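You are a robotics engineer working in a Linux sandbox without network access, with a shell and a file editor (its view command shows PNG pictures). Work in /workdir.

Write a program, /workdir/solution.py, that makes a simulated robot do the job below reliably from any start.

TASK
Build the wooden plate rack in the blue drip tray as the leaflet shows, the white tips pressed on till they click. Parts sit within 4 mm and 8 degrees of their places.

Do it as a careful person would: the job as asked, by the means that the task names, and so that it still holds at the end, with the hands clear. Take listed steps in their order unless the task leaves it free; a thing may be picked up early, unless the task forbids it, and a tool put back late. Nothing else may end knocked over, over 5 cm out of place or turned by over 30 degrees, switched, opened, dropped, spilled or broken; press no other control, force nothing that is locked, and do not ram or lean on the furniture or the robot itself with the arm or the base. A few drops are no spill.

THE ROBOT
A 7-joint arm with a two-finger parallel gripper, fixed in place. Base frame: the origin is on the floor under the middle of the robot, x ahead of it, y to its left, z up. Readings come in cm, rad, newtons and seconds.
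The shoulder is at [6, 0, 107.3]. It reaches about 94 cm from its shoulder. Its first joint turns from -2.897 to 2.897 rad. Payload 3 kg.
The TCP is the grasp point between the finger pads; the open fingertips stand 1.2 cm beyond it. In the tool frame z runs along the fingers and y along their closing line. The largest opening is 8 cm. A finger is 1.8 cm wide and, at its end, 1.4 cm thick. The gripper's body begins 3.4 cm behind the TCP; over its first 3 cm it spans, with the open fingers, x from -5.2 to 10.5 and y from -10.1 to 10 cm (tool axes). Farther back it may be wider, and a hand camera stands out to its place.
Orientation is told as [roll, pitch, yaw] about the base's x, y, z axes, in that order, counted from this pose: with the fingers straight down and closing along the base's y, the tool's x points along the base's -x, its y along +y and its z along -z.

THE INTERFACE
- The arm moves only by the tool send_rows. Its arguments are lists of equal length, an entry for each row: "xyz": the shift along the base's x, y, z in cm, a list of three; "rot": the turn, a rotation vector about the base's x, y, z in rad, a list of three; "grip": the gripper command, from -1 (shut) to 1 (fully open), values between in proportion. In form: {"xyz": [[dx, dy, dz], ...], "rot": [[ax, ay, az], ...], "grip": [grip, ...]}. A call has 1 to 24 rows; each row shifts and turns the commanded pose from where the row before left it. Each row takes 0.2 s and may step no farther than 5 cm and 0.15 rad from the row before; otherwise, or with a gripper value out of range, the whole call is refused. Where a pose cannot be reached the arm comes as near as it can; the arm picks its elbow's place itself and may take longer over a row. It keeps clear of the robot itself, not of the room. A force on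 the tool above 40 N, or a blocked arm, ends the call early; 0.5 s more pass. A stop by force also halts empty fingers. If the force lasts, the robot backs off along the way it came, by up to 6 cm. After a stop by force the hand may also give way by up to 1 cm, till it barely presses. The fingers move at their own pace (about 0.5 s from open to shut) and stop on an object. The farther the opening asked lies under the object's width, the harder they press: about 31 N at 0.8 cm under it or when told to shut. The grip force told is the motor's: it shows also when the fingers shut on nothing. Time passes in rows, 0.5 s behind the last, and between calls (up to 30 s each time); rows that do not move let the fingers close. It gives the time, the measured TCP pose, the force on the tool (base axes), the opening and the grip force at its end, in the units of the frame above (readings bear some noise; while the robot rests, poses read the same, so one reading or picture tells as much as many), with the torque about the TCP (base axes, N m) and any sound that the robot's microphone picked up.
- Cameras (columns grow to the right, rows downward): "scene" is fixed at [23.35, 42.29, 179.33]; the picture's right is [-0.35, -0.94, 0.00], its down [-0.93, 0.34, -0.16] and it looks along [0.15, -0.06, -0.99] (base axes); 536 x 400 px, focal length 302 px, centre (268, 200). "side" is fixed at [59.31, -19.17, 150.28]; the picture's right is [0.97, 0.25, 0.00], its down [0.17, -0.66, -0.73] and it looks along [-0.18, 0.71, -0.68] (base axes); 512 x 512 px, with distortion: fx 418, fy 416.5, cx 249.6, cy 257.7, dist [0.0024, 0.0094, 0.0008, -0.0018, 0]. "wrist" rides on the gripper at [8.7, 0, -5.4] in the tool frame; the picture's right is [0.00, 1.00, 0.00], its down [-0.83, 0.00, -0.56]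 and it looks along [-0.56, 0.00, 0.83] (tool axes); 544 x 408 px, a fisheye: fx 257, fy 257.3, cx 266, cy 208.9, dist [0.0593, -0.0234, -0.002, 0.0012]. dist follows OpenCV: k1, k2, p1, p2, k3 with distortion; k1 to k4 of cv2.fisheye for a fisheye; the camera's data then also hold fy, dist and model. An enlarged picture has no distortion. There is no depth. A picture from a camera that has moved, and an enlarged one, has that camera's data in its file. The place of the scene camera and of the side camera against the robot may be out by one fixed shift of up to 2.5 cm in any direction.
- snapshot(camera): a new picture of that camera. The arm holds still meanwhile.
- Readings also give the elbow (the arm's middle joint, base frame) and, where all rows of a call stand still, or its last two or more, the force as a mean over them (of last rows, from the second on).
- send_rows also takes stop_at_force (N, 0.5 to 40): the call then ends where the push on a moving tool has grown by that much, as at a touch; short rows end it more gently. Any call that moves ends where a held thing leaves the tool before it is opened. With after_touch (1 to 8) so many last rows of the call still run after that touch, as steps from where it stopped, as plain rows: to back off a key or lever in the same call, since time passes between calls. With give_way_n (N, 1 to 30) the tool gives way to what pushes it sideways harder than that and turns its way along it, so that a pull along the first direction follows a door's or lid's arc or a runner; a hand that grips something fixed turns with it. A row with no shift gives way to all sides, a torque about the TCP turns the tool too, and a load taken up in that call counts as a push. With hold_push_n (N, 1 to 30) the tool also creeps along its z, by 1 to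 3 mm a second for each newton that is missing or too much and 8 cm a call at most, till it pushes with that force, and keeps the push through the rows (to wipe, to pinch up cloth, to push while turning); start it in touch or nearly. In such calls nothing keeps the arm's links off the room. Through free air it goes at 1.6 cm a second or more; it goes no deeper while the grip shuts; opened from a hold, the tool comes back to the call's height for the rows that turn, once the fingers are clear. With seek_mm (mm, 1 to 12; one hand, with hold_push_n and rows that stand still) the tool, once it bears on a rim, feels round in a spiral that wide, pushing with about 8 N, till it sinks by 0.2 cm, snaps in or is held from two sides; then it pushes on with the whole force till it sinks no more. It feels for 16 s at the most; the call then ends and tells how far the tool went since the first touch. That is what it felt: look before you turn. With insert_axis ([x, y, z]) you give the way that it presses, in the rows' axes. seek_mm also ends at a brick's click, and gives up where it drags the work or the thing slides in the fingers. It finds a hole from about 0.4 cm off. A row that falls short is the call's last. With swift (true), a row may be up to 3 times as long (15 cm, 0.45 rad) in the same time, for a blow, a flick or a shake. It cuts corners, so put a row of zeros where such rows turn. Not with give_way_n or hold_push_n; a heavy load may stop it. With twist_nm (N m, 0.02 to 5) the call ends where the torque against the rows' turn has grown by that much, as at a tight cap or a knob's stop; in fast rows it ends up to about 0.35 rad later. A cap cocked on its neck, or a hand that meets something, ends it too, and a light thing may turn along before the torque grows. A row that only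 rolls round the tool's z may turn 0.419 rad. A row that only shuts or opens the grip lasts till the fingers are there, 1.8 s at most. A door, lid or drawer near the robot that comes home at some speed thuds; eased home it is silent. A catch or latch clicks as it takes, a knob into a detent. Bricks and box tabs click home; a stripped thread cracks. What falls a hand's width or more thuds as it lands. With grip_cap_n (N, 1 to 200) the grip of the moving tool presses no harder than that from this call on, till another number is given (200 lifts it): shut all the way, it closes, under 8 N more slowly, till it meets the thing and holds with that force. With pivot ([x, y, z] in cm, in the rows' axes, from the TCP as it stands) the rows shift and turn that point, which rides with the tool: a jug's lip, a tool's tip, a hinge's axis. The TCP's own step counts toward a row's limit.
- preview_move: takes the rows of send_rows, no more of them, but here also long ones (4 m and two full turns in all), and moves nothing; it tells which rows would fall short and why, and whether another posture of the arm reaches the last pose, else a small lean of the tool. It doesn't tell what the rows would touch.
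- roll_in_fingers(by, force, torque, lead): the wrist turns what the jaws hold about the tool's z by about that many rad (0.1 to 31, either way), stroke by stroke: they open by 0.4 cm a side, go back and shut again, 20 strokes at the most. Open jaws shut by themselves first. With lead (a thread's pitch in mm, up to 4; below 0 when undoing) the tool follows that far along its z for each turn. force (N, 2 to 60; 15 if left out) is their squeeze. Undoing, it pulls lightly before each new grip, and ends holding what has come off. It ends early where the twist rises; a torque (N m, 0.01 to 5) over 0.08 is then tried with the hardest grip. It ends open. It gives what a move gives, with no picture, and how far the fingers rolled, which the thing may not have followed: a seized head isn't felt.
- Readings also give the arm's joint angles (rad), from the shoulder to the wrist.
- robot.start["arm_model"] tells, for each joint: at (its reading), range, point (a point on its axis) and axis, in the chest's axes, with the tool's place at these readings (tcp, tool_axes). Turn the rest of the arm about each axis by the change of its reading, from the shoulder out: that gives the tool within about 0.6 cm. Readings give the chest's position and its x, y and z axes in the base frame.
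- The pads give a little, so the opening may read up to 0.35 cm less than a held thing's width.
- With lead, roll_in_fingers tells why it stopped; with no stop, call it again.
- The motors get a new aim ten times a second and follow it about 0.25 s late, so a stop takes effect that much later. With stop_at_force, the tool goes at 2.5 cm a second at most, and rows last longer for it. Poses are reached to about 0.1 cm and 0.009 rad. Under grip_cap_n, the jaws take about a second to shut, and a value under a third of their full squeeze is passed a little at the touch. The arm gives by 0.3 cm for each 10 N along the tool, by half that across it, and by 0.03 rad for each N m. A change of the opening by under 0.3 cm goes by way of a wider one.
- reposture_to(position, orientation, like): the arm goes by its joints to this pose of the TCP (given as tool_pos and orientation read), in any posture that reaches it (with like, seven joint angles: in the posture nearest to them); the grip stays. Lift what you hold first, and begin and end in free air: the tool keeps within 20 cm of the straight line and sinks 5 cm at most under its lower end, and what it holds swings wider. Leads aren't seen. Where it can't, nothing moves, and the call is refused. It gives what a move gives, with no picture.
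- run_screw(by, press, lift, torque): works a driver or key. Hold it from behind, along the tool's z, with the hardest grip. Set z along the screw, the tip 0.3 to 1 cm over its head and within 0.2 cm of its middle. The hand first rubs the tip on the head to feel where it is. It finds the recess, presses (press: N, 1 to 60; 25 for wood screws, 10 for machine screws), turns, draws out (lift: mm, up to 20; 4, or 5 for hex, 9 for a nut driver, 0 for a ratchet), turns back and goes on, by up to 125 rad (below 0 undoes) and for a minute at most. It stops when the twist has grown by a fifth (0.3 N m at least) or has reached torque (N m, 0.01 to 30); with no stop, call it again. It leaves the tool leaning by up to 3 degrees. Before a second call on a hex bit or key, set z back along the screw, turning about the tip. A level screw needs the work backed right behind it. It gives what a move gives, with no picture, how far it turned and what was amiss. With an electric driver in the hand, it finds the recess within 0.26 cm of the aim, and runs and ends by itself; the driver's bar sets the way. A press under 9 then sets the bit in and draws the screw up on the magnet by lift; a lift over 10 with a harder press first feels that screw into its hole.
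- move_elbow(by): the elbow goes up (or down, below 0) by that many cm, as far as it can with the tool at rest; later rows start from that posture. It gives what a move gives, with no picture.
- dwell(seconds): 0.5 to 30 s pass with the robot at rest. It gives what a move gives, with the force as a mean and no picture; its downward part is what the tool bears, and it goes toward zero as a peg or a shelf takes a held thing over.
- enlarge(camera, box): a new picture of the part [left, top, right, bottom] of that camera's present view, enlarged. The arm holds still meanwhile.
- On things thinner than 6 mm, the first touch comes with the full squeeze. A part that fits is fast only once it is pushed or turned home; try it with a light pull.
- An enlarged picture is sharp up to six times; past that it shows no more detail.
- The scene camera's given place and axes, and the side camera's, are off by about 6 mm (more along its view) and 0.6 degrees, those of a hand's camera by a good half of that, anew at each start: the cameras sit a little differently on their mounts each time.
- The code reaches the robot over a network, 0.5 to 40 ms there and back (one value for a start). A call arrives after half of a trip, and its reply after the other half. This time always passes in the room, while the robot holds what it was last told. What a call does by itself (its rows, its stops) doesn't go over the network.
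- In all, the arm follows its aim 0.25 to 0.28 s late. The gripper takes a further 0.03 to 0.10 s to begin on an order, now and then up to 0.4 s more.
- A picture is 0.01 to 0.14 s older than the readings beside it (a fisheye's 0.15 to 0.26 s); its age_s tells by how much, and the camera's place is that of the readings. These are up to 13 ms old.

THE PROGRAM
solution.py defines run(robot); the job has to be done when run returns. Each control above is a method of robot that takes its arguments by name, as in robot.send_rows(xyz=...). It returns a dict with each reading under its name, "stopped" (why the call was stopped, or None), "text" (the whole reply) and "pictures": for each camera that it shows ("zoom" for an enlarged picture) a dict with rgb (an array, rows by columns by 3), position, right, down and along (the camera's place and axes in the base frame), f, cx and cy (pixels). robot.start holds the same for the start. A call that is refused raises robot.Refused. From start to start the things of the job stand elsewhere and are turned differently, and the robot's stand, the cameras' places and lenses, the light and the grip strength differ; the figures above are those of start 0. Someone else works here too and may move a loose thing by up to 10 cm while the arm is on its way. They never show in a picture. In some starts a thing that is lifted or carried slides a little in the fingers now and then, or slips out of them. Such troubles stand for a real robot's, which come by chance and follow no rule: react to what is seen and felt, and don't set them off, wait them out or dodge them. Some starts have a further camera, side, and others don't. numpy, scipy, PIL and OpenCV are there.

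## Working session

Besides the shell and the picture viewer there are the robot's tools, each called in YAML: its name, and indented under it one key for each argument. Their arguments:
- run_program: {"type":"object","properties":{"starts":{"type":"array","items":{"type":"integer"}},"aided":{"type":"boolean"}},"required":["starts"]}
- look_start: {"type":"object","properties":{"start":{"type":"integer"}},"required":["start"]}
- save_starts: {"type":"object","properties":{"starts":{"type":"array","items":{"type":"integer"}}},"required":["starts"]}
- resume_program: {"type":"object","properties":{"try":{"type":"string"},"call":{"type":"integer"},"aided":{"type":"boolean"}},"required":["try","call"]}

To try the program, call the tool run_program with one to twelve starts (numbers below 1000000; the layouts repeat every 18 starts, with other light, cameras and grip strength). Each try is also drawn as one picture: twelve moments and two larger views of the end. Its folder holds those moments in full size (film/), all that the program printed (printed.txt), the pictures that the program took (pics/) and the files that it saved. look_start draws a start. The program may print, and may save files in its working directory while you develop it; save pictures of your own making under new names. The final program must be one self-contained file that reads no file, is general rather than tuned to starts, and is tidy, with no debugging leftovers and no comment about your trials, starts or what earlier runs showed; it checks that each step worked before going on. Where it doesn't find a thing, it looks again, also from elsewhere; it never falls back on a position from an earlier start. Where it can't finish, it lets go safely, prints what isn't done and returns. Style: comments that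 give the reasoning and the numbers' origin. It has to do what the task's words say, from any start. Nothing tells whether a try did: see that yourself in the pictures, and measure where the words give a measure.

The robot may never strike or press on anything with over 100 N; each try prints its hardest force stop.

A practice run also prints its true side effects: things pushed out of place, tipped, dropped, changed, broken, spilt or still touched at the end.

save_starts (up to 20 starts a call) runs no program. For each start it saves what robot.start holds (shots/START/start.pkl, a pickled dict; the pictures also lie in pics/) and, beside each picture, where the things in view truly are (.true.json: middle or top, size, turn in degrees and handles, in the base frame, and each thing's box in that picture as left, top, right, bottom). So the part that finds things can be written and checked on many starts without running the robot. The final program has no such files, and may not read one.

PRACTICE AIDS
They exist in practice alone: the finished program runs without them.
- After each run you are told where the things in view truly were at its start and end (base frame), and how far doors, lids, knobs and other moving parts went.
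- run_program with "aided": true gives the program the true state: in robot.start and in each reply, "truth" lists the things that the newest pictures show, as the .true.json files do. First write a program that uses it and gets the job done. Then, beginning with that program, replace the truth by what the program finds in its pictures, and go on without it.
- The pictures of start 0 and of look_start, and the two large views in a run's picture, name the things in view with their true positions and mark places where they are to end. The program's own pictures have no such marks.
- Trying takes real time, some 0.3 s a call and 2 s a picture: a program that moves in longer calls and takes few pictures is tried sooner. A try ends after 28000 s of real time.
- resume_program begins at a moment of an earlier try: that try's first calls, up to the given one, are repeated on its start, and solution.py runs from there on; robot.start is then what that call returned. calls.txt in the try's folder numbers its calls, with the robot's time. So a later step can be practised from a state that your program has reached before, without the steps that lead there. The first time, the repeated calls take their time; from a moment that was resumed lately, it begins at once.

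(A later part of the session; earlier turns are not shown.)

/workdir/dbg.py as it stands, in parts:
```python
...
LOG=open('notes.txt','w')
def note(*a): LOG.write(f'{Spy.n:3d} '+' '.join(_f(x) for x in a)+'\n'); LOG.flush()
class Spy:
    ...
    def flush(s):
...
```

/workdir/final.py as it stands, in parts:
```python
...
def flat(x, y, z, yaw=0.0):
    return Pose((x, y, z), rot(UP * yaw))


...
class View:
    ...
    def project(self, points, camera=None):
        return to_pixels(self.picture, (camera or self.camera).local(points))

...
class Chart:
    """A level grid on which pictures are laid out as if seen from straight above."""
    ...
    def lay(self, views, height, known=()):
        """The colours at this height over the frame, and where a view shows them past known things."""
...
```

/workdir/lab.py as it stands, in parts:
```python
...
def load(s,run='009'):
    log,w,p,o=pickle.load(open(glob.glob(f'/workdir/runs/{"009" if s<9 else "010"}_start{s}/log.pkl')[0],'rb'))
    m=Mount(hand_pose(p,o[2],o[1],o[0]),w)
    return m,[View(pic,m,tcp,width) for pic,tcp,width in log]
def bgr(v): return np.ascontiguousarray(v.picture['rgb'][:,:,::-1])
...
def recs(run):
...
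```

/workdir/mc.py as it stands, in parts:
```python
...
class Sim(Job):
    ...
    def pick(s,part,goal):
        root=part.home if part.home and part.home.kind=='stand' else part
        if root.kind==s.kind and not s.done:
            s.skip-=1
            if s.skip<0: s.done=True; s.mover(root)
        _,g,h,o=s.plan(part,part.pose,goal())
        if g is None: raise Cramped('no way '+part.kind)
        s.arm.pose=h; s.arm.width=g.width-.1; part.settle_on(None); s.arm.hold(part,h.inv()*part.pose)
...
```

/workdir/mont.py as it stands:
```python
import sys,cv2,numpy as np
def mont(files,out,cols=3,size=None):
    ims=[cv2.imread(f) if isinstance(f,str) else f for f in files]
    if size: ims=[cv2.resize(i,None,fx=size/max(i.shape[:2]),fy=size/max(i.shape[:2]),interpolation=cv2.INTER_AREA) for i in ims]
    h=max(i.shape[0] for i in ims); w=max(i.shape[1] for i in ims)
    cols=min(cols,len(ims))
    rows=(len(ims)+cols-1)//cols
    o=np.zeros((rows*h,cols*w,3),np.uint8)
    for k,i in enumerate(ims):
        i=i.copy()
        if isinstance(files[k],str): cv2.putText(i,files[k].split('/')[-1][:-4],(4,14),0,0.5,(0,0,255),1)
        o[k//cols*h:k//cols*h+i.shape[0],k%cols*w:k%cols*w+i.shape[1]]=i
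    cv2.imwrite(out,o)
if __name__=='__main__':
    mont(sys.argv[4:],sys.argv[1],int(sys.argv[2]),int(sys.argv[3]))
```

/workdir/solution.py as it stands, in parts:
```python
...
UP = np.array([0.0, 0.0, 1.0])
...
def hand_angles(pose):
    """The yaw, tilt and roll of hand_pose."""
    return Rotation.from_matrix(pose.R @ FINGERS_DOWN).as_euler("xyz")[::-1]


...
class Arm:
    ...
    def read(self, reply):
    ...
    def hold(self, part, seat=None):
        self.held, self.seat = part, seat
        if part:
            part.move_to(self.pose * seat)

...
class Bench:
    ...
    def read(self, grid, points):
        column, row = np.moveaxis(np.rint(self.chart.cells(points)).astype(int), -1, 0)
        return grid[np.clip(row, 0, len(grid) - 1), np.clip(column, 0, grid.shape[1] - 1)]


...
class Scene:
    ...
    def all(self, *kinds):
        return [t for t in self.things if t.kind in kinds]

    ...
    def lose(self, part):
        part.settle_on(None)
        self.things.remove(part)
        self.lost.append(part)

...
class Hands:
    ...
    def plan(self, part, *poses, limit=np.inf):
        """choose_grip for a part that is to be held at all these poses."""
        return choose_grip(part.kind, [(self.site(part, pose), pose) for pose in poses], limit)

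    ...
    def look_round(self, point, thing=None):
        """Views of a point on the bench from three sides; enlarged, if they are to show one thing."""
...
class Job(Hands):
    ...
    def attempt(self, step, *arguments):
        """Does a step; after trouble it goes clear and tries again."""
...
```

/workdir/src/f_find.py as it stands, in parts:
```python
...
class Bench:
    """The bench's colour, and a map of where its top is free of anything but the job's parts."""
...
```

View /workdir/runs/026_start116/film.png

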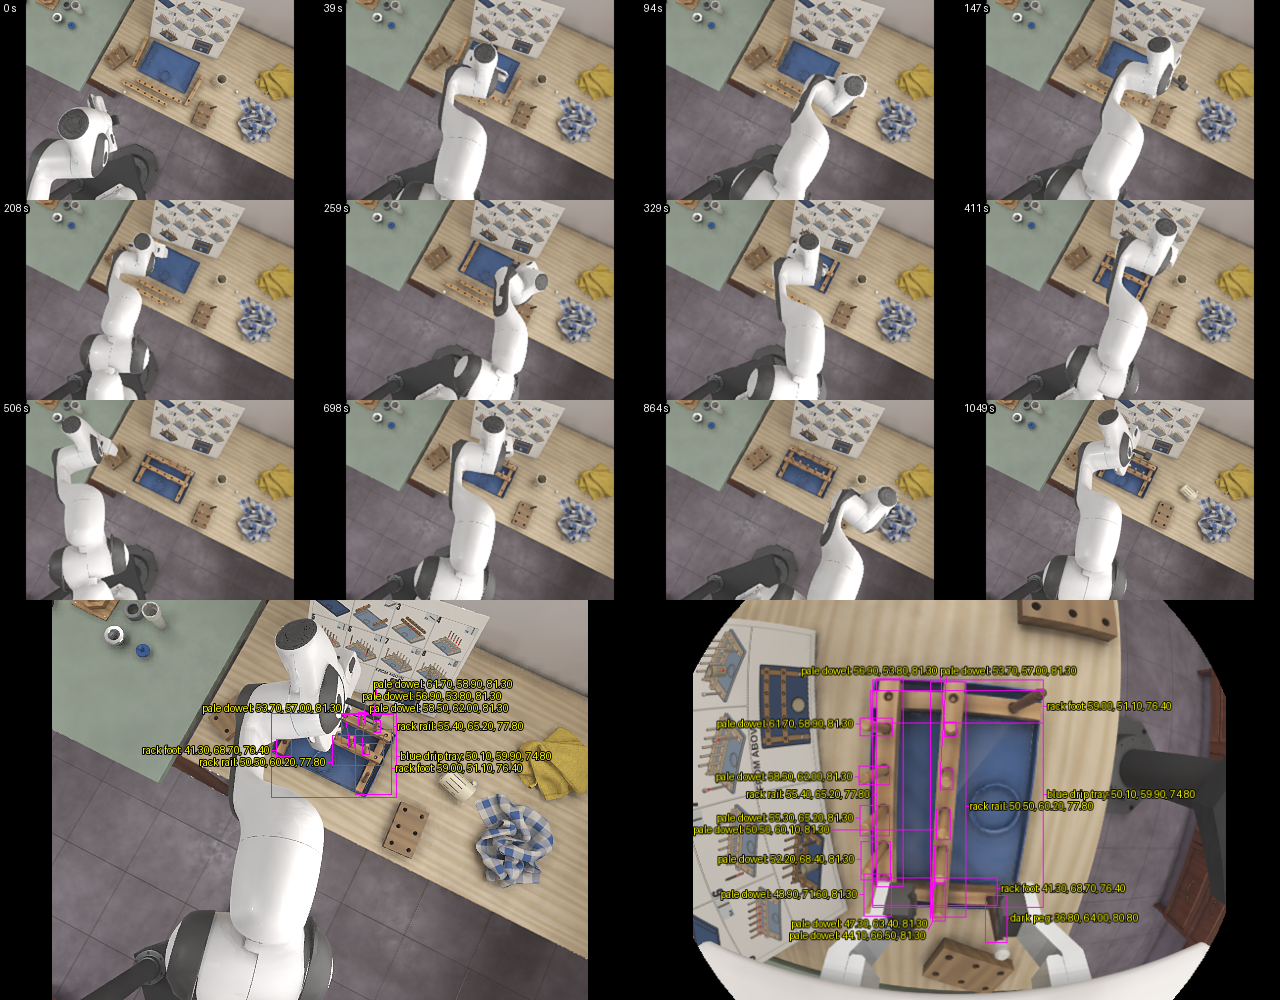

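```bash
cd /workdir && for d in runs/0*; do n=$(grep -c "held thing left the tool" $d/notes.txt 2>/dev/null); if [ "${n:-0}" -gt 0 ]; then echo "$d picks=$(grep -c ' grip ' $d/notes.txt) $(grep -E 'held thing left' $d/notes.txt | sed -E 's/^ *([0-9]+).*row ([0-9]+).*\((.*)\)/\1:r\2:z\3/' | awk '{print $1"/"$NF}' | tr '\n' ' ') | $(grep -E 'slipped' $d/notes.txt | awk '{print $4}' | tr '\n' ' ')"; fi; done 2>/dev/null | cut -c1-260; cat slip.py; cat mc.py | head -80
```

```text
runs/015_start6 picks=2 68:r10:z66.34/92.22 stopped/one  | 
runs/016_start15 picks=19 450:r7:z73.95/97.96 stopped/one  | 
runs/016_start23 picks=18 481:r11:z52.48/84.60 stopped/one  | 
runs/017_start6 picks=1 34:r7:z66.77/91.96  | 
runs/018_start38 picks=20 33:r9:z34.34/92.61  | foot 
runs/018_start43 picks=4 104:r8:z50.05/90.65  | rail 
runs/019_start39 picks=20 34:r7:z38.57/92.58  | foot 
runs/019_start52 picks=2 56:r8:z60.56/92.45  | foot 
runs/019_start60 picks=7 171:r14:z41.68/76.54  | 
runs/019_start61 picks=14 127:r7:z67.82/96.06  | dowel 
runs/025_start78 picks=6 36:r10:z62.90/91.74  | foot rail 
runs/025_start82 picks=22 35:r8:z40.58/92.99  | foot dowel 
runs/026_start109 picks=25 57:r8:z68.23/91.40 84:r10:z61.61/91.68 133:r10:z34.38/90.38 227:r8:z31.53/90.41 402:r7:z17.65/95.72 587:r7:z58.17/99.23  | foot foot rail rail dowel peg 
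runs/026_start116 picks=20 35:r8:z60.72/92.75 482:r8:z75.72/97.82  | foot cup 

# practice harness: lets parts slip out on purpose during the lift
SLIP={'foot':.3,'rail':.3,'dowel':.35,'peg':.15}
_pick=Hands.pick; _send=Arm.send; _st={'arm':False,'n':0,'rng':None}
def pick(self,part,goal):
    _pick(self,part,goal)
    if _st['rng'] is None: _st['rng']=np.random.default_rng(int(self.robot.start['pictures']['wrist']['rgb'].sum()%100000))
    if not hasattr(part,'drops'):
        part.drops=1; _st['arm']=_st['rng'].random()<SLIP.get(part.kind,0)
def send(self,rows,**o):
    if _st['arm'] and self.held and len(rows)>=6:
        _st['arm']=False; k=int(_st['rng'].integers(2,5)); rows=(rows+[(np.zeros(3),np.zeros(3))]*3)[:k+4]
        g=[-1.0]*k+[(self.width+.7)/4-1]*2+[-1.0]*2
        self.read(self.robot.send_rows(xyz=[[float(v) for v in r[0]] for r in rows],rot=[[float(v) for v in r[1]] for r in rows],grip=g))
        note('DROP',self.held.kind,k,self.width); return _send(self,[(np.zeros(3),np.zeros(3))])
    return _send(self,rows,**o)
Hands.pick=pick; Arm.send=send
_att=Job.attempt
def attempt(self,step,*a):
    try: return _att(self,step,*a)
    except GivenUp:
        if not(a and a[0].kind in('dowel',)): raise
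        note('GIVENUP',a[0].name); self.let_go()
        self.scene.lost.clear(); a[0].part=Thing(a[0].kind,a[0].pose())
        for t in self.scene.all('dowel'):
            if t.quarters: t.kind='stray'
Job.attempt=attempt
for D in (SOLIDS,CIRCLES,CHAMFERS): D['stray']=D['dowel']

_hold=Arm.hold
def hold(self,part,seat=None):
    if part is None and self.held is not None and self.held.kind in('peg','tip') and not getattr(self.held,'leant',0) and _st['rng'].random()<.5:
        self.held.leant=1; a=_st['rng'].uniform(0,6.28); note('LEAN',self.held.kind); _hold(self,None)
        self.move(self.pose.shifted(.8*np.array([np.cos(a),np.sin(a),0])),step=.2,rest=2,stop_at_force=4)
    _hold(self,part,seat)
Arm.hold=hold
# planner-only Monte Carlo: a loose thing is moved by up to 10 cm just before it is taken
from lab import *
import lab,os
lab.note=lambda *a:0
class Rb:
    class Refused(Exception): pass
def scene_of(run):
    f=f'/tmp/scene_{run}.pkl'
    if not os.path.exists(f):
        R=recs(run); keys=sorted(R); k0=[k for k in keys if len([t for t in R[k][1] if t.kind=='tip'])==2][0]
        K=R[k0][1]; V=[R[k][0] for k in keys[:6]]
        for v in V: v.mount=R[k0][0].mount
        b=Bench(K[0],V); b.map(V,K)
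        pickle.dump(([(t.kind,t.pose.p,t.pose.R,K.index(t.home) if t.home else -1) for t in K],(b.top,b.chart.frame.p,b.chart.frame.R,b.colour,b.room,b.plain)),open(f,'wb'))
    return pickle.load(open(f,'rb'))
class Sim(Job):
    def __init__(s,run,seed,kind):
        n=int(run.split('start')[1]); rb=Rb(); rb.start=pickle.load(open(f'shots/{n%18}/start.pkl','rb')); super().__init__(rb)
        T,B=scene_of(run); sc=s.scene; sc.things=[Thing(k,Pose(p,R)) for k,p,R,_ in T]
        for t,x in zip(sc.things,T):
            if x[3]>=0: t.settle_on(sc.things[x[3]])
        sc.tray,sc.ring=sc.things[:2]; b=sc.bench=Bench.__new__(Bench); b.top,p,R,b.colour,b.room,b.plain=B; b.chart=Chart(Pose(p,R),58,33,.25)
        s.places=lay_out(sc.tray); s.rng=np.random.default_rng(seed); s.kind=kind; s.skip=int(s.rng.integers(2)) if kind!='cup' else 0; s.log=[]; s.done=False
        sc.snapshot=lambda:None; sc.survey=lambda:None
    def travel(s,g): pass
    def mover(s,t):
        sc=s.scene; old=t.pose; pts=np.vstack([o.points() for o in sc.things if o not in t.family()])
        for _ in range(200):
            a=s.rng.uniform(0,2*np.pi); d=s.rng.uniform(3,10); new=flat(*(old.p+d*np.array([np.cos(a),np.sin(a),0])),old.yaw+s.rng.uniform(-.1,.1))
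            loc=new.local(pts); loc[:,2]=.3
            if distance_to(loc,t.solids[0])>.3 and sc.bench.read(sc.bench.room,new(surface(t.kind))).min()>.3 and not sc.in_tray(new.p) and sc.arm.radius(new.p)<max(sc.arm.radius(old.p),82):
                t.move_to(new); s.log.append(('moved',t.kind,np.round(sc.tray.pose.local(new.p)[:2]).tolist(),round(sc.arm.radius(new.p)))); return
    def pick(s,part,goal):
        root=part.home if part.home and part.home.kind=='stand' else part
        if root.kind==s.kind and not s.done:
            s.skip-=1
            if s.skip<0: s.done=True; s.mover(root)
        _,g,h,o=s.plan(part,part.pose,goal())
        if g is None: raise Cramped('no way '+part.kind)
        s.arm.pose=h; s.arm.width=g.width-.1; part.settle_on(None); s.arm.hold(part,h.inv()*part.pose)
    def put(s,place):
        part=s.arm.held; s.hand_for(place.pose()); s.arm.hold(None); part.pose=place.pose(); part.settle_on(place.hosts[0] if place.hosts else None)
        if place not in s.places: s.log.append(('aside',part.kind))
    def is_in_place(s,p,v): return True
    def stroke(s,part,poses): part.move_to(part.pose.shifted(poses[-1].p-poses[0].p)); s.log.append('drag')
    def slide_tray(s,shift):
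        swept,in_way=s.sweep(shift)
        for t in in_way: s.set_aside(t,taken=s.scene.bench.gaps(swept)<1.3)
        r=s.scene.ring
        for t in s.scene.all(*LOOSE):
            if t.home is None and any((np.abs(s.scene.tray.pose.shifted(k*shift).local(t.points())[:,:2])<(15.3,10.3)).all(1).any() for k in np.linspace(0,1,8)): s.log.append('HIT')
        if s.plan(r,r.pose,r.pose.shifted(shift))[1] is None: raise Cramped('ring')
        s.scene.tray.move_to(s.scene.tray.pose.shifted(shift)); s.drawn+=shift; s.log.append(('slide',round(np.linalg.norm(shift),1)))
import io,contextlib
runs=sorted({int(r.split('start')[1])%18:r for r in sorted(os.listdir('runs')) if r[:3] in('018','019')}.items())
if __name__=='__main__':
  for seed in range(int(sys.argv[1]),int(sys.argv[2]),int(sys.argv[3])):
    lay,run=runs[seed%18]; kind=('foot','rail','stand','tip','cup')[seed//18%5]; t0=time.time(); j=Sim(run,seed,kind); out=io.StringIO()
    with contextlib.redirect_stdout(out):
        try: j.build(); ok=np.linalg.norm(j.drawn)<5
        except GivenUp: ok=False
    print(seed,lay,'ok' if ok else 'FAIL',sum(p.part is not None for p in j.places),j.log,set(out.getvalue().split('\n'))-{''},round(time.time()-t0),flush=True)
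```

```bash
cd /workdir && ls runs/026_start116/ | tail -12 | tr '\n' ' '; ls runs/026_start116/o04[78]*; python3 mont.py m.png 2 640 runs/026_start116/o0473.jpg runs/026_start116/o0476.jpg runs/026_start116/o0486.jpg runs/026_start116/o0490.jpg; cat lab.py; cat mkres.py
```

```text
o0517.jpg o0521.jpg o0527.jpg o0531.jpg o0538.jpg o0540.jpg o0542.jpg pics printed.txt recs.pkl solution.py truth.pkl runs/026_start116/o0471.jpg
runs/026_start116/o0473.jpg
runs/026_start116/o0476.jpg
runs/026_start116/o0486.jpg
import pickle,json,sys,glob,time
exec(''.join(open(f).read() for f in sorted(glob.glob('/workdir/src/*.py'))))
from mont import mont
def truth(s):
    th={}
    for f in glob.glob(f'/workdir/shots/{s%18}/pics/*.true.json'):
        for t in json.load(open(f))['things']: th[(t['name'],tuple(t['centre']))]=t
    return list(th.values())
def load(s,run='009'):
    log,w,p,o=pickle.load(open(glob.glob(f'/workdir/runs/{"009" if s<9 else "010"}_start{s}/log.pkl')[0],'rb'))
    m=Mount(hand_pose(p,o[2],o[1],o[0]),w)
    return m,[View(pic,m,tcp,width) for pic,tcp,width in log]
def bgr(v): return np.ascontiguousarray(v.picture['rgb'][:,:,::-1])
np.set_printoptions(precision=3,suppress=True,linewidth=200)
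def overlay(v,things,others=None,k=1):
    im=bgr(v).copy()
    if k!=1: im=cv2.resize(im,None,fx=k,fy=k,interpolation=cv2.INTER_CUBIC)
    for t in things:
        P,_=visible_edges(t,v,others if others is not None else things)
        for u,w in (v.project(t.pose(P))+.5)*k-.5: cv2.circle(im,(int(round(u*16)),int(round(w*16))),10,(0,0,255),-1,cv2.LINE_AA,4)
    return im
def true_things(s):
    o=[]
    for t in truth(s):
        k=t['name'].split()[-1]
        o.append(Thing(k,flat(*t['centre'][:2],t['foot_top_z'][0],np.radians(t['yaw']))))
    return o
def calibrated(s):
    m,V=load(s); T=true_things(s); tray=[t for t in T if t.kind=='tray'][0]
    fit([Freedom([tray],tray.pose,(1,1,1,0,0,.03))],V[:3]+V[3::2],[],m,(0.6,.4,.3,.15,.08))
    R=[t for t in T if t.kind=='rail']
    for t in R: t.pose=t.pose.raised(tray.pose.p[2]-74)
    fit([Freedom(R+[tray],tray.pose,(0,0,1,0,0,0))]+[on_bench(t,1,.05) for t in R+[tray]],V[4::2],T,m,(.2,.12,.08,.04,.03,.03))
    m.doubt=.2
    return m,V,tray
def recs(run):
    out={}
    for n,pic,p,op,(a,b,c,d),T,h in pickle.load(open(glob.glob(f'/workdir/runs/{run}/recs.pkl')[0],'rb')):
        m=Mount.__new__(Mount); m.told=Pose(a,b); m.true=Pose(c,d); m.doubt=.2
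        K=[Thing(k,Pose(q,R)) for k,q,R,_ in T]
        for t,x in zip(K,T):
            if x[3]>=0: t.settle_on(K[x[3]])
        out[n]=(View(pic,m,p,op),K,K[h] if h>=0 else None)
    return out
for D in (SOLIDS,CIRCLES,CHAMFERS): D['stray']=D['dowel']
# usage: mkres.py run n [extra harness files]: builds solution.py that resumes with the scene recorded at picture n
from lab import *
import lab,base64,zlib
lab.note=lambda *a:0
run,n=sys.argv[1],int(sys.argv[2]); s=int(run.split('start')[1])
raw={r[0]:r for r in pickle.load(open(f'runs/{run}/recs.pkl','rb'))}; R=recs(run); keys=sorted(R)
st=pickle.load(open(f'shots/{s%18}/start.pkl','rb'))
k0=[k for k in keys if len([t for t in R[k][1] if t.kind=='tip'])==2][0]
K=R[k0][1]; V=[R[k][0] for k in keys[:6]]
for v in V: v.mount=R[k0][0].mount
b=Bench(K[0],V); b.map(V,K)
pic=dict(raw[keys[0]][1]); pic['rgb']=np.zeros_like(pic['rgb'])
state=dict(start={k:v for k,v in st.items() if k!='pictures'},pic=pic,mount=raw[n][4],things=raw[n][5],held=raw[n][6],
  bench=(b.top,b.chart.frame.p,b.chart.frame.R,b.colour,b.room.astype(np.float16),b.plain.astype(np.float16)),tray0=K[0].pose.p)
blob=base64.b64encode(zlib.compress(pickle.dumps(state))).decode()
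src=''.join(open(f).read() for f in sorted(glob.glob('src/*.py')))+open('dbg.py').read()
src+=f'''
import base64,zlib
S=pickle.loads(zlib.decompress(base64.b64decode("{blob}")))
def resumed(robot):
    spy=Spy(robot); spy.start=dict(S['start'],pictures=dict(wrist=S['pic'])); job=Spy.job=Job(spy); sc,arm=job.scene,job.arm
    arm.read(robot.dwell(seconds=0.5)); arm.opening=arm.width
    a,b,c,d=S['mount']; sc.mount.told=Pose(a,b); sc.mount.true=Pose(c,d); sc.mount.doubt=.2
    sc.things=[Thing(k,Pose(p,R)) for k,p,R,_ in S['things']]
    for t,x in zip(sc.things,S['things']):
        if x[3]>=0: t.settle_on(sc.things[x[3]])
    sc.tray,sc.ring=sc.things[:2]; b=sc.bench=Bench.__new__(Bench)
    b.top,p,R,b.colour,room,plain=S['bench']; b.room=room.astype(np.float32); b.plain=plain.astype(np.float32); b.chart=Chart(Pose(p,R),58,33,.25)
    job.drawn=(sc.tray.pose.p-S['tray0'])*(1,1,0); job.places=lay_out(sc.tray)
    for p in job.places:
        for t in sc.all(p.kind):
            if all(h is not None for h in p.hosts) and np.linalg.norm(t.pose.p-p.pose().p)<1.5 and not t.quarters: p.part=t
    if S['held']>=0: t=sc.things[S['held']]; arm.opening=0; arm.hold(t,arm.pose.inv()*t.pose)
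    return spy,job
def run(robot):
    spy,job=resumed(robot)
    try: go(job)
    except Exception: traceback.print_exc(limit=-3,file=LOG); print(traceback.format_exc(limit=-1))
    spy.flush(); pickle.dump(Spy.recs,open('recs.pkl','wb')); LOG.flush()
def go(job,count=2):
    for p in [p for p in job.places if not p.part][:count]:
        note('=====',p.name); job.attempt(job.bring,p)
'''
src+=''.join(sys.argv[3:])+'\n'
open('solution.py','w').write(src); print(len(src))
```

```bash
cd /workdir && python3 mkres.py 026_start116 486 '
def go(job):
    sc=job.scene; job.arm.opening=8.0
    views=job.look_round(np.array([75.7,44.5,74]))
    t=Thing("cup",flat(74,43,74))
    views=job.look_round(t.centre,t)
' && grep -n "" runs/026_start116/calls.txt | sed -n '484,487p' | cut -c1-150
```

```text
195035
484:484 952.5 s send_rows
485:485 955.0 s send_rows
486:486 955.0 s snapshot
487:487 955.9 s send_rows
```

resume_program:
  try: "026_start116"
  call: 486

```text
start 116: the program ran to its end; ended at 991 s after 17 calls; force stops 0; side effects: prack peg0 on the floor; picture: runs/027_start116/film.png
truly, at the start (base frame, cm): blue drip tray middle [52.3, 62.1, 74.8], turned -45.0 degrees; rack foot middle [39.3, 75.9, 76.0], turned -42.0 degrees; rack rail middle [34.2, 51.6, 75.0], turned -47.0 degrees; pale dowel middle [20.2, 77.3, 78.8], turned -69.0 degrees; pale dowel middle [22.0, 72.6, 78.8], turned -69.0 degrees; pale dowel middle [24.8, 79.1, 78.8], turned -69.0 degrees; pale dowel middle [26.6, 74.4, 78.8], turned -69.0 degrees; pale dowel middle [29.5, 80.9, 78.8], turned -69.0 degrees; dark peg middle [31.3, 76.2, 80.5], turned -69.0 degrees; rack foot middle [61.1, 44.0, 76.0], turned -49.0 degrees; rack rail middle [42.3, 50.4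, 75.0], turned -46.0 degrees; pale dowel middle [56.0, 27.8, 78.8], turned -43.0 degrees; pale dowel middle [59.7, 24.5, 78.8], turned -43.0 degrees; pale dowel middle [59.4, 31.5, 78.8], turned -43.0 degrees; pale dowel middle [63.1, 28.1, 78.8], turned -43.0 degrees; pale dowel middle [62.8, 35.2, 78.8], turned -43.0 degrees
truly, at the end (base frame, cm): blue drip tray middle [49.9, 59.8, 74.8], turned -45.0 degrees; rack foot middle [39.6, 76.2, 76.0], turned -42.0 degrees; rack rail middle [51.0, 60.4, 77.4], turned -53.0 degrees; pale dowel middle [49.3, 70.2, 74.9], turned 11.0 degrees; pale dowel middle [55.0, 66.6, 75.7], turned -37.0 degrees; pale dowel middle [50.5, 61.4, 74.9], turned 45.0 degrees; pale dowel middle [47.3, 69.0, 78.6], turned -81.0 degrees; pale dowel middle [30.1, 80.9, 78.8], turned -67.0 degrees; dark peg middle [62.2, 38.2, 0.5], turned 140.0 degrees; rack foot middle [41.4, 68.9, 77.0], turned -46.0 degrees; rack rail middle [49.1, 59.2, 77.4], turned -53.0 degrees; pale dowel middle [56.3, 59.1, 78.6], turned -35.0 degrees; pale dowel middle [53.7, 56.1, 80.5], turned 21.0 degrees; pale dowel middle [56.4, 52.5, 80.1], turned -129.0 degrees; pale dowel middle [43.1, 48.8, 75.5], turned -18.0 degrees; pale dowel middle [59.9, 56.4, 78.6], turned -105.0 degrees
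```

```bash
cd /workdir && ls runs/026_start116/o0[45]*.jpg | tail -14 | tr '\n' ' '; python3 mont.py m.png 2 640 runs/026_start116/o0473.jpg runs/026_start116/o0486.jpg runs/026_start116/o0521.jpg runs/026_start116/o0540.jpg
```

```text
runs/026_start116/o0476.jpg runs/026_start116/o0486.jpg runs/026_start116/o0490.jpg runs/026_start116/o0496.jpg runs/026_start116/o0500.jpg runs/026_start116/o0507.jpg runs/026_start116/o0511.jpg runs/026_start116/o0517.jpg runs/026_start116/o0521.jpg runs/026_start116/o0527.jpg runs/026_start116/o0531.jpg runs/026_start116/o0538.jpg runs/026_start116/o0540.jpg runs/026_start116/o0542.jpg 
```

View /workdir/m.png

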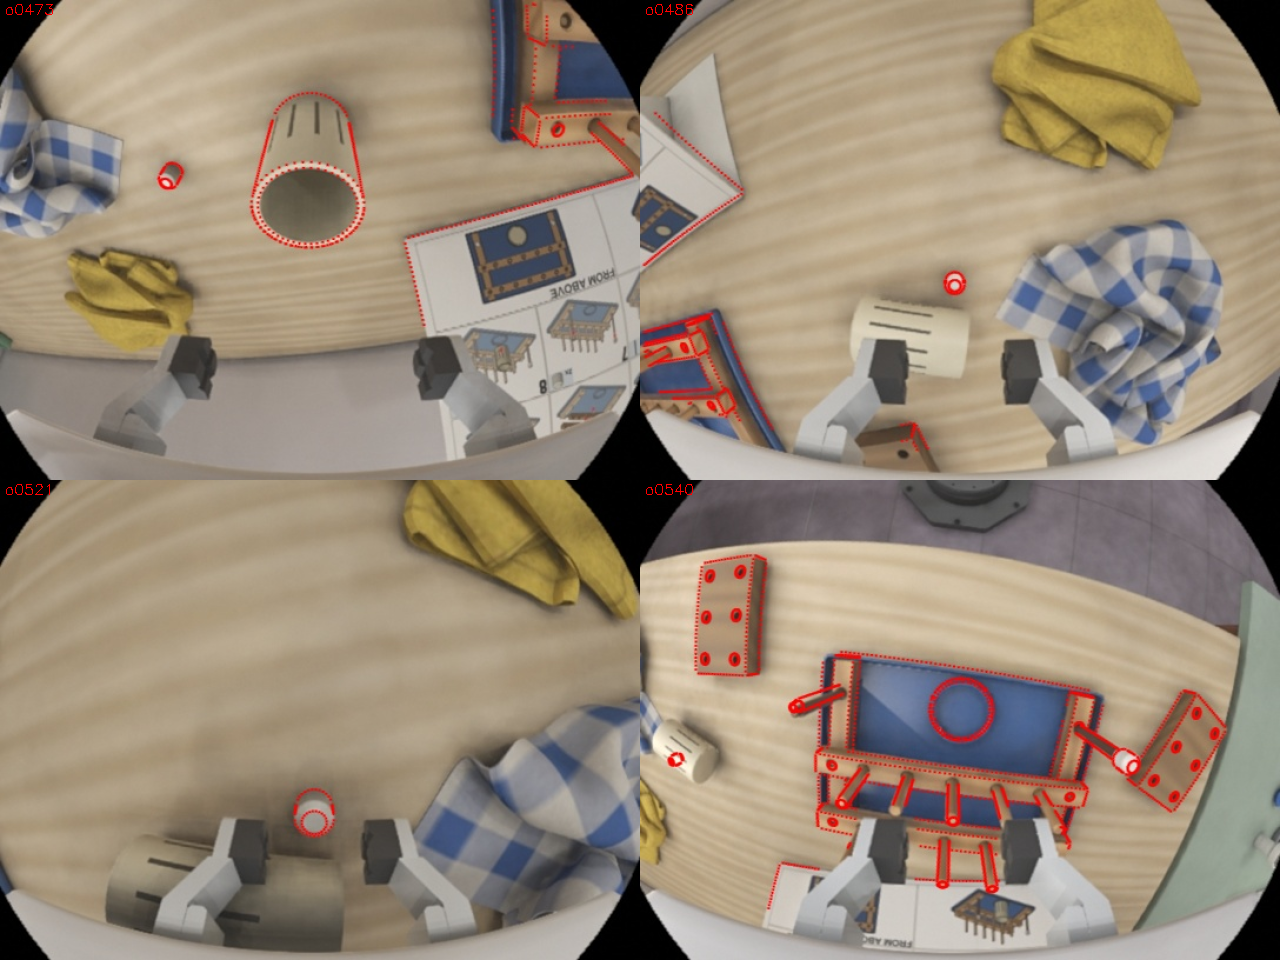

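```bash
cd /workdir && cat > drop2.py <<'EOF'

# practice harness: drops the cup and the tips during the lift and takes pictures of them
def let_slip(job,part,k):
    arm=job.arm; job.pick(part,lambda:part.pose); z=np.zeros(3)
    rows=[(UP*3.4,z)]*(k+2)+[(z,z)]*2
    g=[-1.0]*k+[(arm.width+.7)/4-1]*2+[-1.0]*2
    arm.hold(None)
    arm.read(arm.robot.send_rows(xyz=[[float(v) for v in r[0]] for r in rows],rot=[[0.,0.,0.]]*len(rows),grip=g))
    note('DROP',part.kind,k,arm.width,hand_angles(arm.pose)); arm.opening=8.0
    arm.read(arm.robot.dwell(seconds=4))
def run(robot):
    spy=Spy(robot); job=Spy.job=Job(spy); sc=job.scene; out=[]
    try:
        job.attempt(sc.survey)
        for part in sc.all('tip')+sc.all('cup'):
            if not job.plan(part,part.pose)[1]: continue
            p=part.centre; let_slip(job,part,4); sc.lose(part); n=Spy.n
            V=job.look_round(p); note('views',part.kind,n,Spy.n,p)
            out.append((part.kind,p,n,Spy.n))
    except Exception: traceback.print_exc(limit=-3,file=LOG); print(traceback.format_exc(limit=-1))
    spy.flush(); pickle.dump(Spy.truth,open('truth.pkl','wb')); pickle.dump(Spy.recs,open('recs.pkl','wb')); pickle.dump(out,open('out.pkl','wb')); LOG.flush()
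EOF
cat src/*.py dbg.py drop2.py > solution.py; pkill -f mc.py; sed -i 's/^    def travel(s,g): pass/    def travel(s,g): pass\n    def look_for(s,p): pass/' mc.py
```

```text
(no output)
```

run_program:
  starts: [0,1,3,7,8]

```text
start 0: the program ran to its end; ended at 99 s after 30 calls; force stops 0; side effects: none; picture: runs/028_start0/film.png
truly, at the start (base frame, cm): blue drip tray middle [51.6, 58.1, 74.8], turned -45.0 degrees; rack foot middle [28.5, 62.3, 76.0], turned -52.0 degrees; rack rail middle [40.3, 42.9, 75.0], turned -45.0 degrees; pale dowel middle [11.4, 67.1, 78.8], turned -61.0 degrees; pale dowel middle [13.9, 62.7, 78.8], turned -61.0 degrees; pale dowel middle [15.8, 69.5, 78.8], turned -61.0 degrees; pale dowel middle [18.2, 65.1, 78.8], turned -61.0 degrees; pale dowel middle [20.2, 71.9, 78.8], turned -61.0 degrees; dark peg middle [22.6, 67.6, 80.5], turned -61.0 degrees; rack foot middle [66.6, 45.9, 76.0], turned -38.0 degrees; rack rail middle [41.0, 48.5, 75.0], turned -43.0 degrees; pale dowel middle [61.8, 24.2, 78.8], turned -14.0 degrees; pale dowel middle [66.6, 23.0, 78.8], turned -14.0 degrees; pale dowel middle [63.0, 29.0, 78.8], turned -14.0 degrees; pale dowel middle [67.8, 27.9, 78.8], turned -14.0 degrees; pale dowel middle [64.2, 33.9, 78.8], turned -14.0 degrees
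truly, at the end (base frame, cm): blue drip tray middle [51.6, 58.1, 74.8], turned -45.0 degrees; rack foot middle [28.5, 62.3, 76.0], turned -52.0 degrees; rack rail middle [40.3, 42.9, 75.0], turned -45.0 degrees; pale dowel middle [11.4, 67.1, 78.8], turned -61.0 degrees; pale dowel middle [13.9, 62.7, 78.8], turned -61.0 degrees; pale dowel middle [15.8, 69.5, 78.8], turned -61.0 degrees; pale dowel middle [18.2, 65.1, 78.8], turned -61.0 degrees; pale dowel middle [20.2, 71.9, 78.8], turned -61.0 degrees; dark peg middle [22.6, 67.6, 80.5], turned -61.0 degrees; rack foot middle [66.6, 45.9, 76.0], turned -38.0 degrees; rack rail middle [41.0, 48.5, 75.0], turned -43.0 degrees; pale dowel middle [61.8, 24.2, 78.8], turned -14.0 degrees; pale dowel middle [66.6, 23.0, 78.8], turned -14.0 degrees; pale dowel middle [63.0, 29.0, 78.8], turned -14.0 degrees; pale dowel middle [67.8, 27.9, 78.8], turned -14.0 degrees; pale dowel middle [64.2, 33.9, 78.8], turned -14.0 degrees
Traceback (most recent call last):
  File "solution.py", line 1667, in approach
    raise Trouble(f"the {part.kind} is no longer where it was")
<run_path>.Trouble: the tip is no longer where it was

start 1: the program ran to its end; ended at 206 s after 85 calls; force stops 0; side effects: none; picture: runs/028_start1/film.png
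truly, at the start (base frame, cm): blue drip tray middle [46.1, 55.4, 74.8], turned -49.0 degrees; rack foot middle [32.5, 71.9, 76.0], turned 134.0 degrees; rack rail middle [19.8, 49.7, 75.0], turned 136.0 degrees; pale dowel middle [10.8, 75.0, 78.8], turned -58.0 degrees; pale dowel middle [13.5, 70.8, 78.8], turned -58.0 degrees; pale dowel middle [15.1, 77.7, 78.8], turned -58.0 degrees; pale dowel middle [17.7, 73.5, 78.8], turned -58.0 degrees; pale dowel middle [19.3, 80.4, 78.8], turned -58.0 degrees; dark peg middle [22.0, 76.2, 80.5], turned -58.0 degrees; rack foot middle [68.5, 40.3, 76.0], turned -38.0 degrees; rack rail middle [29.3, 48.6, 75.0], turned -41.0 degrees; pale dowel middle [47.7, 27.8, 78.8], turned -46.0 degrees; pale dowel middle [51.2, 24.2, 78.8], turned -46.0 degrees; pale dowel middle [51.3, 31.3, 78.8], turned -46.0 degrees; pale dowel middle [54.8, 27.7, 78.8], turned -46.0 degrees; pale dowel middle [54.9, 34.8, 78.8], turned -46.0 degrees
truly, at the end (base frame, cm): blue drip tray middle [46.1, 55.4, 74.8], turned -49.0 degrees; rack foot middle [32.5, 71.9, 76.0], turned 134.0 degrees; rack rail middle [19.8, 49.7, 75.0], turned 136.0 degrees; pale dowel middle [10.8, 75.0, 78.8], turned -58.0 degrees; pale dowel middle [13.5, 70.8, 78.8], turned -58.0 degrees; pale dowel middle [15.1, 77.7, 78.8], turned -58.0 degrees; pale dowel middle [17.7, 73.5, 78.8], turned -58.0 degrees; pale dowel middle [19.3, 80.4, 78.8], turned -58.0 degrees; dark peg middle [22.0, 76.2, 80.5], turned -58.0 degrees; rack foot middle [68.5, 40.3, 76.0], turned -38.0 degrees; rack rail middle [29.3, 48.6, 75.0], turned -41.0 degrees; pale dowel middle [47.7, 27.8, 78.8], turned -46.0 degrees; pale dowel middle [51.2, 24.2, 78.8], turned -46.0 degrees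; pale dowel middle [51.3, 31.3, 78.8], turned -46.0 degrees; pale dowel middle [54.8, 27.7, 78.8], turned -46.0 degrees; pale dowel middle [54.9, 34.8, 78.8], turned -46.0 degrees

start 3: the program ran to its end; ended at 199 s after 81 calls; force stops 0; side effects: none; picture: runs/028_start3/film.png
truly, at the start (base frame, cm): blue drip tray middle [53.4, 47.0, 74.8], turned -44.0 degrees; rack foot middle [38.6, 71.5, 76.0], turned -165.0 degrees; rack rail middle [35.8, 33.7, 75.0], turned -39.0 degrees; pale dowel middle [23.7, 57.4, 78.8], turned -29.0 degrees; pale dowel middle [28.1, 55.0, 78.8], turned -29.0 degrees; pale dowel middle [26.1, 61.7, 78.8], turned -29.0 degrees; pale dowel middle [30.5, 59.3, 78.8], turned -29.0 degrees; pale dowel middle [28.6, 66.1, 78.8], turned -29.0 degrees; dark peg middle [32.9, 63.7, 80.5], turned -29.0 degrees; rack foot middle [58.0, 24.6, 76.0], turned -52.0 degrees; rack rail middle [43.0, 36.8, 75.0], turned -44.0 degrees; pale dowel middle [59.9, 12.8, 78.8], turned -42.0 degrees; pale dowel middle [63.6, 9.4, 78.8], turned -42.0 degrees; pale dowel middle [63.2, 16.5, 78.8], turned -42.0 degrees; pale dowel middle [66.9, 13.1, 78.8], turned -42.0 degrees; pale dowel middle [66.5, 20.2, 78.8], turned -42.0 degrees
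truly, at the end (base frame, cm): blue drip tray middle [53.4, 47.0, 74.8], turned -44.0 degrees; rack foot middle [38.6, 71.5, 76.0], turned -165.0 degrees; rack rail middle [35.8, 33.7, 75.0], turned -39.0 degrees; pale dowel middle [23.7, 57.4, 78.8], turned -29.0 degrees; pale dowel middle [28.1, 55.0, 78.8], turned -29.0 degrees; pale dowel middle [26.1, 61.7, 78.8], turned -29.0 degrees; pale dowel middle [30.5, 59.3, 78.8], turned -29.0 degrees; pale dowel middle [28.6, 66.1, 78.8], turned -29.0 degrees; dark peg middle [32.9, 63.7, 80.5], turned -29.0 degrees; rack foot middle [58.0, 24.6, 76.0], turned -52.0 degrees; rack rail middle [43.0, 36.8, 75.0], turned -44.0 degrees; pale dowel middle [59.9, 12.8, 78.8], turned -42.0 degrees; pale dowel middle [63.6, 9.4, 78.8], turned -42.0 degrees; pale dowel middle [63.2, 16.5, 78.8], turned -42.0 degrees; pale dowel middle [66.9, 13.1, 78.8], turned -42.0 degrees; pale dowel middle [66.5, 20.2, 78.8], turned -42.0 degrees

start 7: the program ran to its end; ended at 155 s after 60 calls; force stops 0; side effects: none; picture: runs/028_start7/film.png
truly, at the start (base frame, cm): blue drip tray middle [70.8, 10.8, 74.8], turned -95.0 degrees; rack foot middle [73.1, 31.3, 76.0], turned -90.0 degrees; rack rail middle [50.2, 16.0, 75.0], turned -92.0 degrees; pale dowel middle [58.1, 45.3, 78.8], turned -110.0 degrees; pale dowel middle [56.5, 40.6, 78.8], turned -110.0 degrees; pale dowel middle [62.9, 43.6, 78.8], turned -110.0 degrees; pale dowel middle [61.2, 38.9, 78.8], turned -110.0 degrees; pale dowel middle [67.6, 41.9, 78.8], turned -110.0 degrees; dark peg middle [65.9, 37.2, 80.5], turned -110.0 degrees; rack foot middle [57.1, -26.1, 76.0], turned -93.0 degrees; rack rail middle [55.3, 13.8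, 75.0], turned -93.0 degrees; pale dowel middle [50.1, -14.7, 78.8], turned -96.0 degrees; pale dowel middle [49.6, -19.7, 78.8], turned -96.0 degrees; pale dowel middle [55.0, -15.3, 78.8], turned -96.0 degrees; pale dowel middle [54.5, -20.2, 78.8], turned -96.0 degrees; pale dowel middle [60.0, -15.8, 78.8], turned -96.0 degrees
truly, at the end (base frame, cm): blue drip tray middle [70.8, 10.8, 74.8], turned -95.0 degrees; rack foot middle [73.1, 31.3, 76.0], turned -90.0 degrees; rack rail middle [50.2, 16.0, 75.0], turned -92.0 degrees; pale dowel middle [58.1, 45.3, 78.8], turned -110.0 degrees; pale dowel middle [56.5, 40.6, 78.8], turned -110.0 degrees; pale dowel middle [62.9, 43.6, 78.8], turned -110.0 degrees; pale dowel middle [61.2, 38.9, 78.8], turned -110.0 degrees; pale dowel middle [67.6, 41.9, 78.8], turned -110.0 degrees; dark peg middle [65.9, 37.2, 80.5], turned -110.0 degrees; rack foot middle [57.1, -26.1, 76.0], turned -93.0 degrees; rack rail middle [55.3, 13.8, 75.0], turned -93.0 degrees; pale dowel middle [50.1, -14.7, 78.8], turned -96.0 degrees; pale dowel middle [49.6, -19.7, 78.8], turned -96.0 degrees; pale dowel middle [55.0, -15.3, 78.8], turned -96.0 degrees; pale dowel middle [54.5, -20.2, 78.8], turned -96.0 degrees; pale dowel middle [60.0, -15.8, 78.8], turned -96.0 degrees

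start 8: the program ran to its end; ended at 162 s after 63 calls; force stops 0; side effects: none; picture: runs/028_start8/film.png
truly, at the start (base frame, cm): blue drip tray middle [52.3, 62.1, 74.8], turned -45.0 degrees; rack foot middle [39.3, 75.9, 76.0], turned -42.0 degrees; rack rail middle [34.2, 51.6, 75.0], turned -47.0 degrees; pale dowel middle [20.2, 77.3, 78.8], turned -69.0 degrees; pale dowel middle [22.0, 72.6, 78.8], turned -69.0 degrees; pale dowel middle [24.8, 79.1, 78.8], turned -69.0 degrees; pale dowel middle [26.6, 74.4, 78.8], turned -69.0 degrees; pale dowel middle [29.5, 80.9, 78.8], turned -69.0 degrees; dark peg middle [31.3, 76.2, 80.5], turned -69.0 degrees; rack foot middle [61.1, 44.0, 76.0], turned -49.0 degrees; rack rail middle [42.3, 50.4, 75.0], turned -46.0 degrees; pale dowel middle [56.0, 27.8, 78.8], turned -43.0 degrees; pale dowel middle [59.7, 24.5, 78.8], turned -43.0 degrees; pale dowel middle [59.4, 31.5, 78.8], turned -43.0 degrees; pale dowel middle [63.1, 28.1, 78.8], turned -43.0 degrees; pale dowel middle [62.8, 35.2, 78.8], turned -43.0 degrees
truly, at the end (base frame, cm): blue drip tray middle [52.3, 62.1, 74.8], turned -45.0 degrees; rack foot middle [39.3, 75.9, 76.0], turned -42.0 degrees; rack rail middle [34.2, 51.6, 75.0], turned -47.0 degrees; pale dowel middle [20.2, 77.3, 78.8], turned -69.0 degrees; pale dowel middle [22.0, 72.6, 78.8], turned -69.0 degrees; pale dowel middle [24.8, 79.1, 78.8], turned -69.0 degrees; pale dowel middle [26.6, 74.4, 78.8], turned -69.0 degrees; pale dowel middle [29.5, 80.9, 78.8], turned -69.0 degrees; dark peg middle [31.3, 76.2, 80.5], turned -69.0 degrees; rack foot middle [61.1, 44.0, 76.0], turned -49.0 degrees; rack rail middle [42.3, 50.4, 75.0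], turned -46.0 degrees; pale dowel middle [56.0, 27.8, 78.8], turned -43.0 degrees; pale dowel middle [59.7, 24.5, 78.8], turned -43.0 degrees; pale dowel middle [59.4, 31.5, 78.8], turned -43.0 degrees; pale dowel middle [63.1, 28.1, 78.8], turned -43.0 degrees; pale dowel middle [62.8, 35.2, 78.8], turned -43.0 degrees
```

```bash
cd /workdir && grep -H DROP runs/028*/notes.txt | cut -c1-110; cat > t26.py <<'EOF'
from lab import *
ims=[]
for s in (1,3,7,8):
    run=f'028_start{s}'; R=recs(run)
    for kind,p,a,b in pickle.load(open(f'runs/{run}/out.pkl','rb')):
        ks=[k for k in R if a<k<=b]
        v=R[ks[1]][0]; u=v.project(np.array([[p[0],p[1],74.]]))[0]
        h=100 if kind=='cup' else 60
        im=cv2.getRectSubPix(bgr(v),(2*h,2*h),(float(u[0]),float(u[1])))
        im=cv2.resize(im,(250,250),interpolation=cv2.INTER_CUBIC); cv2.putText(im,f'{s} {kind}',(3,14),0,.5,(0,0,255)); ims.append(im)
while len(ims)%5: ims.append(0*ims[0])
cv2.imwrite('m.png',np.vstack([np.hstack(ims[i:i+5]) for i in range(0,len(ims),5)]))
EOF
python3 t26.py
```

```text
runs/028_start1/notes.txt: 36 DROP tip 4 0.00 [-2.16 0.62 -0.003]
runs/028_start1/notes.txt: 58 DROP tip 4 0.00 [0.18 0.000 0.004]
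runs/028_start1/notes.txt: 77 DROP cup 4 0.00 [0.19 -0.003 -0.002]
runs/028_start3/notes.txt: 35 DROP tip 4 0.00 [1.32 0.005 0.005]
runs/028_start3/notes.txt: 54 DROP tip 4 0.00 [-0.51 -0.002 0.002]
runs/028_start3/notes.txt: 73 DROP cup 4 0.00 [0.27 -0.25 -0.002]
runs/028_start7/notes.txt: 35 DROP tip 4 0.00 [-0.34 0.25 -0.000]
runs/028_start7/notes.txt: 52 DROP cup 4 0.01 [-0.35 0.007 0.005]
runs/028_start8/notes.txt: 36 DROP tip 4 0.00 [1.30 -0.005 0.005]
runs/028_start8/notes.txt: 55 DROP cup 4 0.01 [0.52 -0.38 -0.003]
```

View /workdir/m.png

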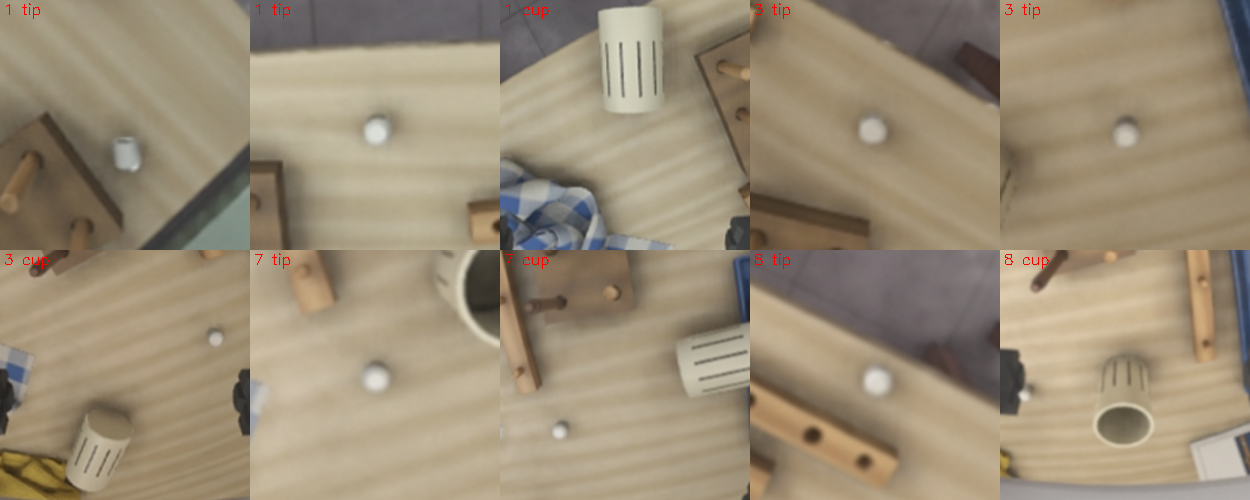

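```bash
cd /workdir && cat > t27.py <<'EOF'
from lab import *
import lab; lab.note=lambda *a:0
def slotted(c):
    tint=c[...,1]+c[...,2]
    lines=cv2.morphologyEx(c[...,0],cv2.MORPH_BLACKHAT,np.ones((5,5),np.uint8))
    return lines
ims=[]
for s in (1,3,7,8):
    run=f'028_start{s}'; R=recs(run); keys=sorted(R)
    k0=[k for k in keys if len([t for t in R[k][1] if t.kind=='tip'])==2][0]; K=R[k0][1]; V=[R[k][0] for k in keys[:6]]
    b=Bench(K[0],V)
    kind,p,a,e=pickle.load(open(f'runs/{run}/out.pkl','rb'))[-1]
    ks=[k for k in R if a<k<=e]; V=[R[k][0] for k in ks]; K=R[ks[-1]][1]
    ch=Chart(flat(*p[:2],b.top),22,22,.2)
    im,seen=ch.lay(V,5.3,[t for t in K if t.kind not in('tray','ring')]); c=im-b.colour
    row=[c[...,0]*200+128,c[...,1]*800+128,c[...,2]*800+128,slotted(c)*500]
    ims.append(np.hstack([cv2.resize(np.clip(x*seen,0,255).astype(np.uint8),(308,308)) for x in row]))
cv2.imwrite('m.png',np.vstack(ims))
EOF
python3 t27.py; grep -h "seat cup\|sight cup" runs/026*/notes.txt | awk '{print $2,$4,$5}' | tr -d '(' | tr '\n' ';'
```

```text
sight 0.45 208.00;sight 0.46 208.00;seat 0.68 [-0.39;seat 0.69 [0.32;seat 0.78 [0.26;sight 0.41 219.00;sight 0.40 208.00;seat 0.62 [-0.17;sight 0.35 208.00;sight 0.44 208.00;seat 0.58 [-0.40;sight 0.44 218.00;sight 0.40 208.00;seat 0.60 [-0.012;sight 0.40 188.00;sight 0.30 208.00;seat 0.75 [0.067;sight 0.42 191.00;sight 0.31 201.00;seat 0.71 [0.015;sight 0.39 218.00;sight 0.38 208.00;seat 0.50 [-0.35;sight 0.36 219.00;sight 0.38 207.00;seat 0.91 [-0.097;sight 0.36 218.00;sight 0.33 208.00;sight 0.44 218.00;sight 0.40 208.00;seat 0.53 [-0.36;sight 0.41 218.00;sight 0.43 207.00;seat 0.67 [-0.22;sight 0.35 218.00;sight 0.39 208.00;seat 0.65 [-0.25;
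```

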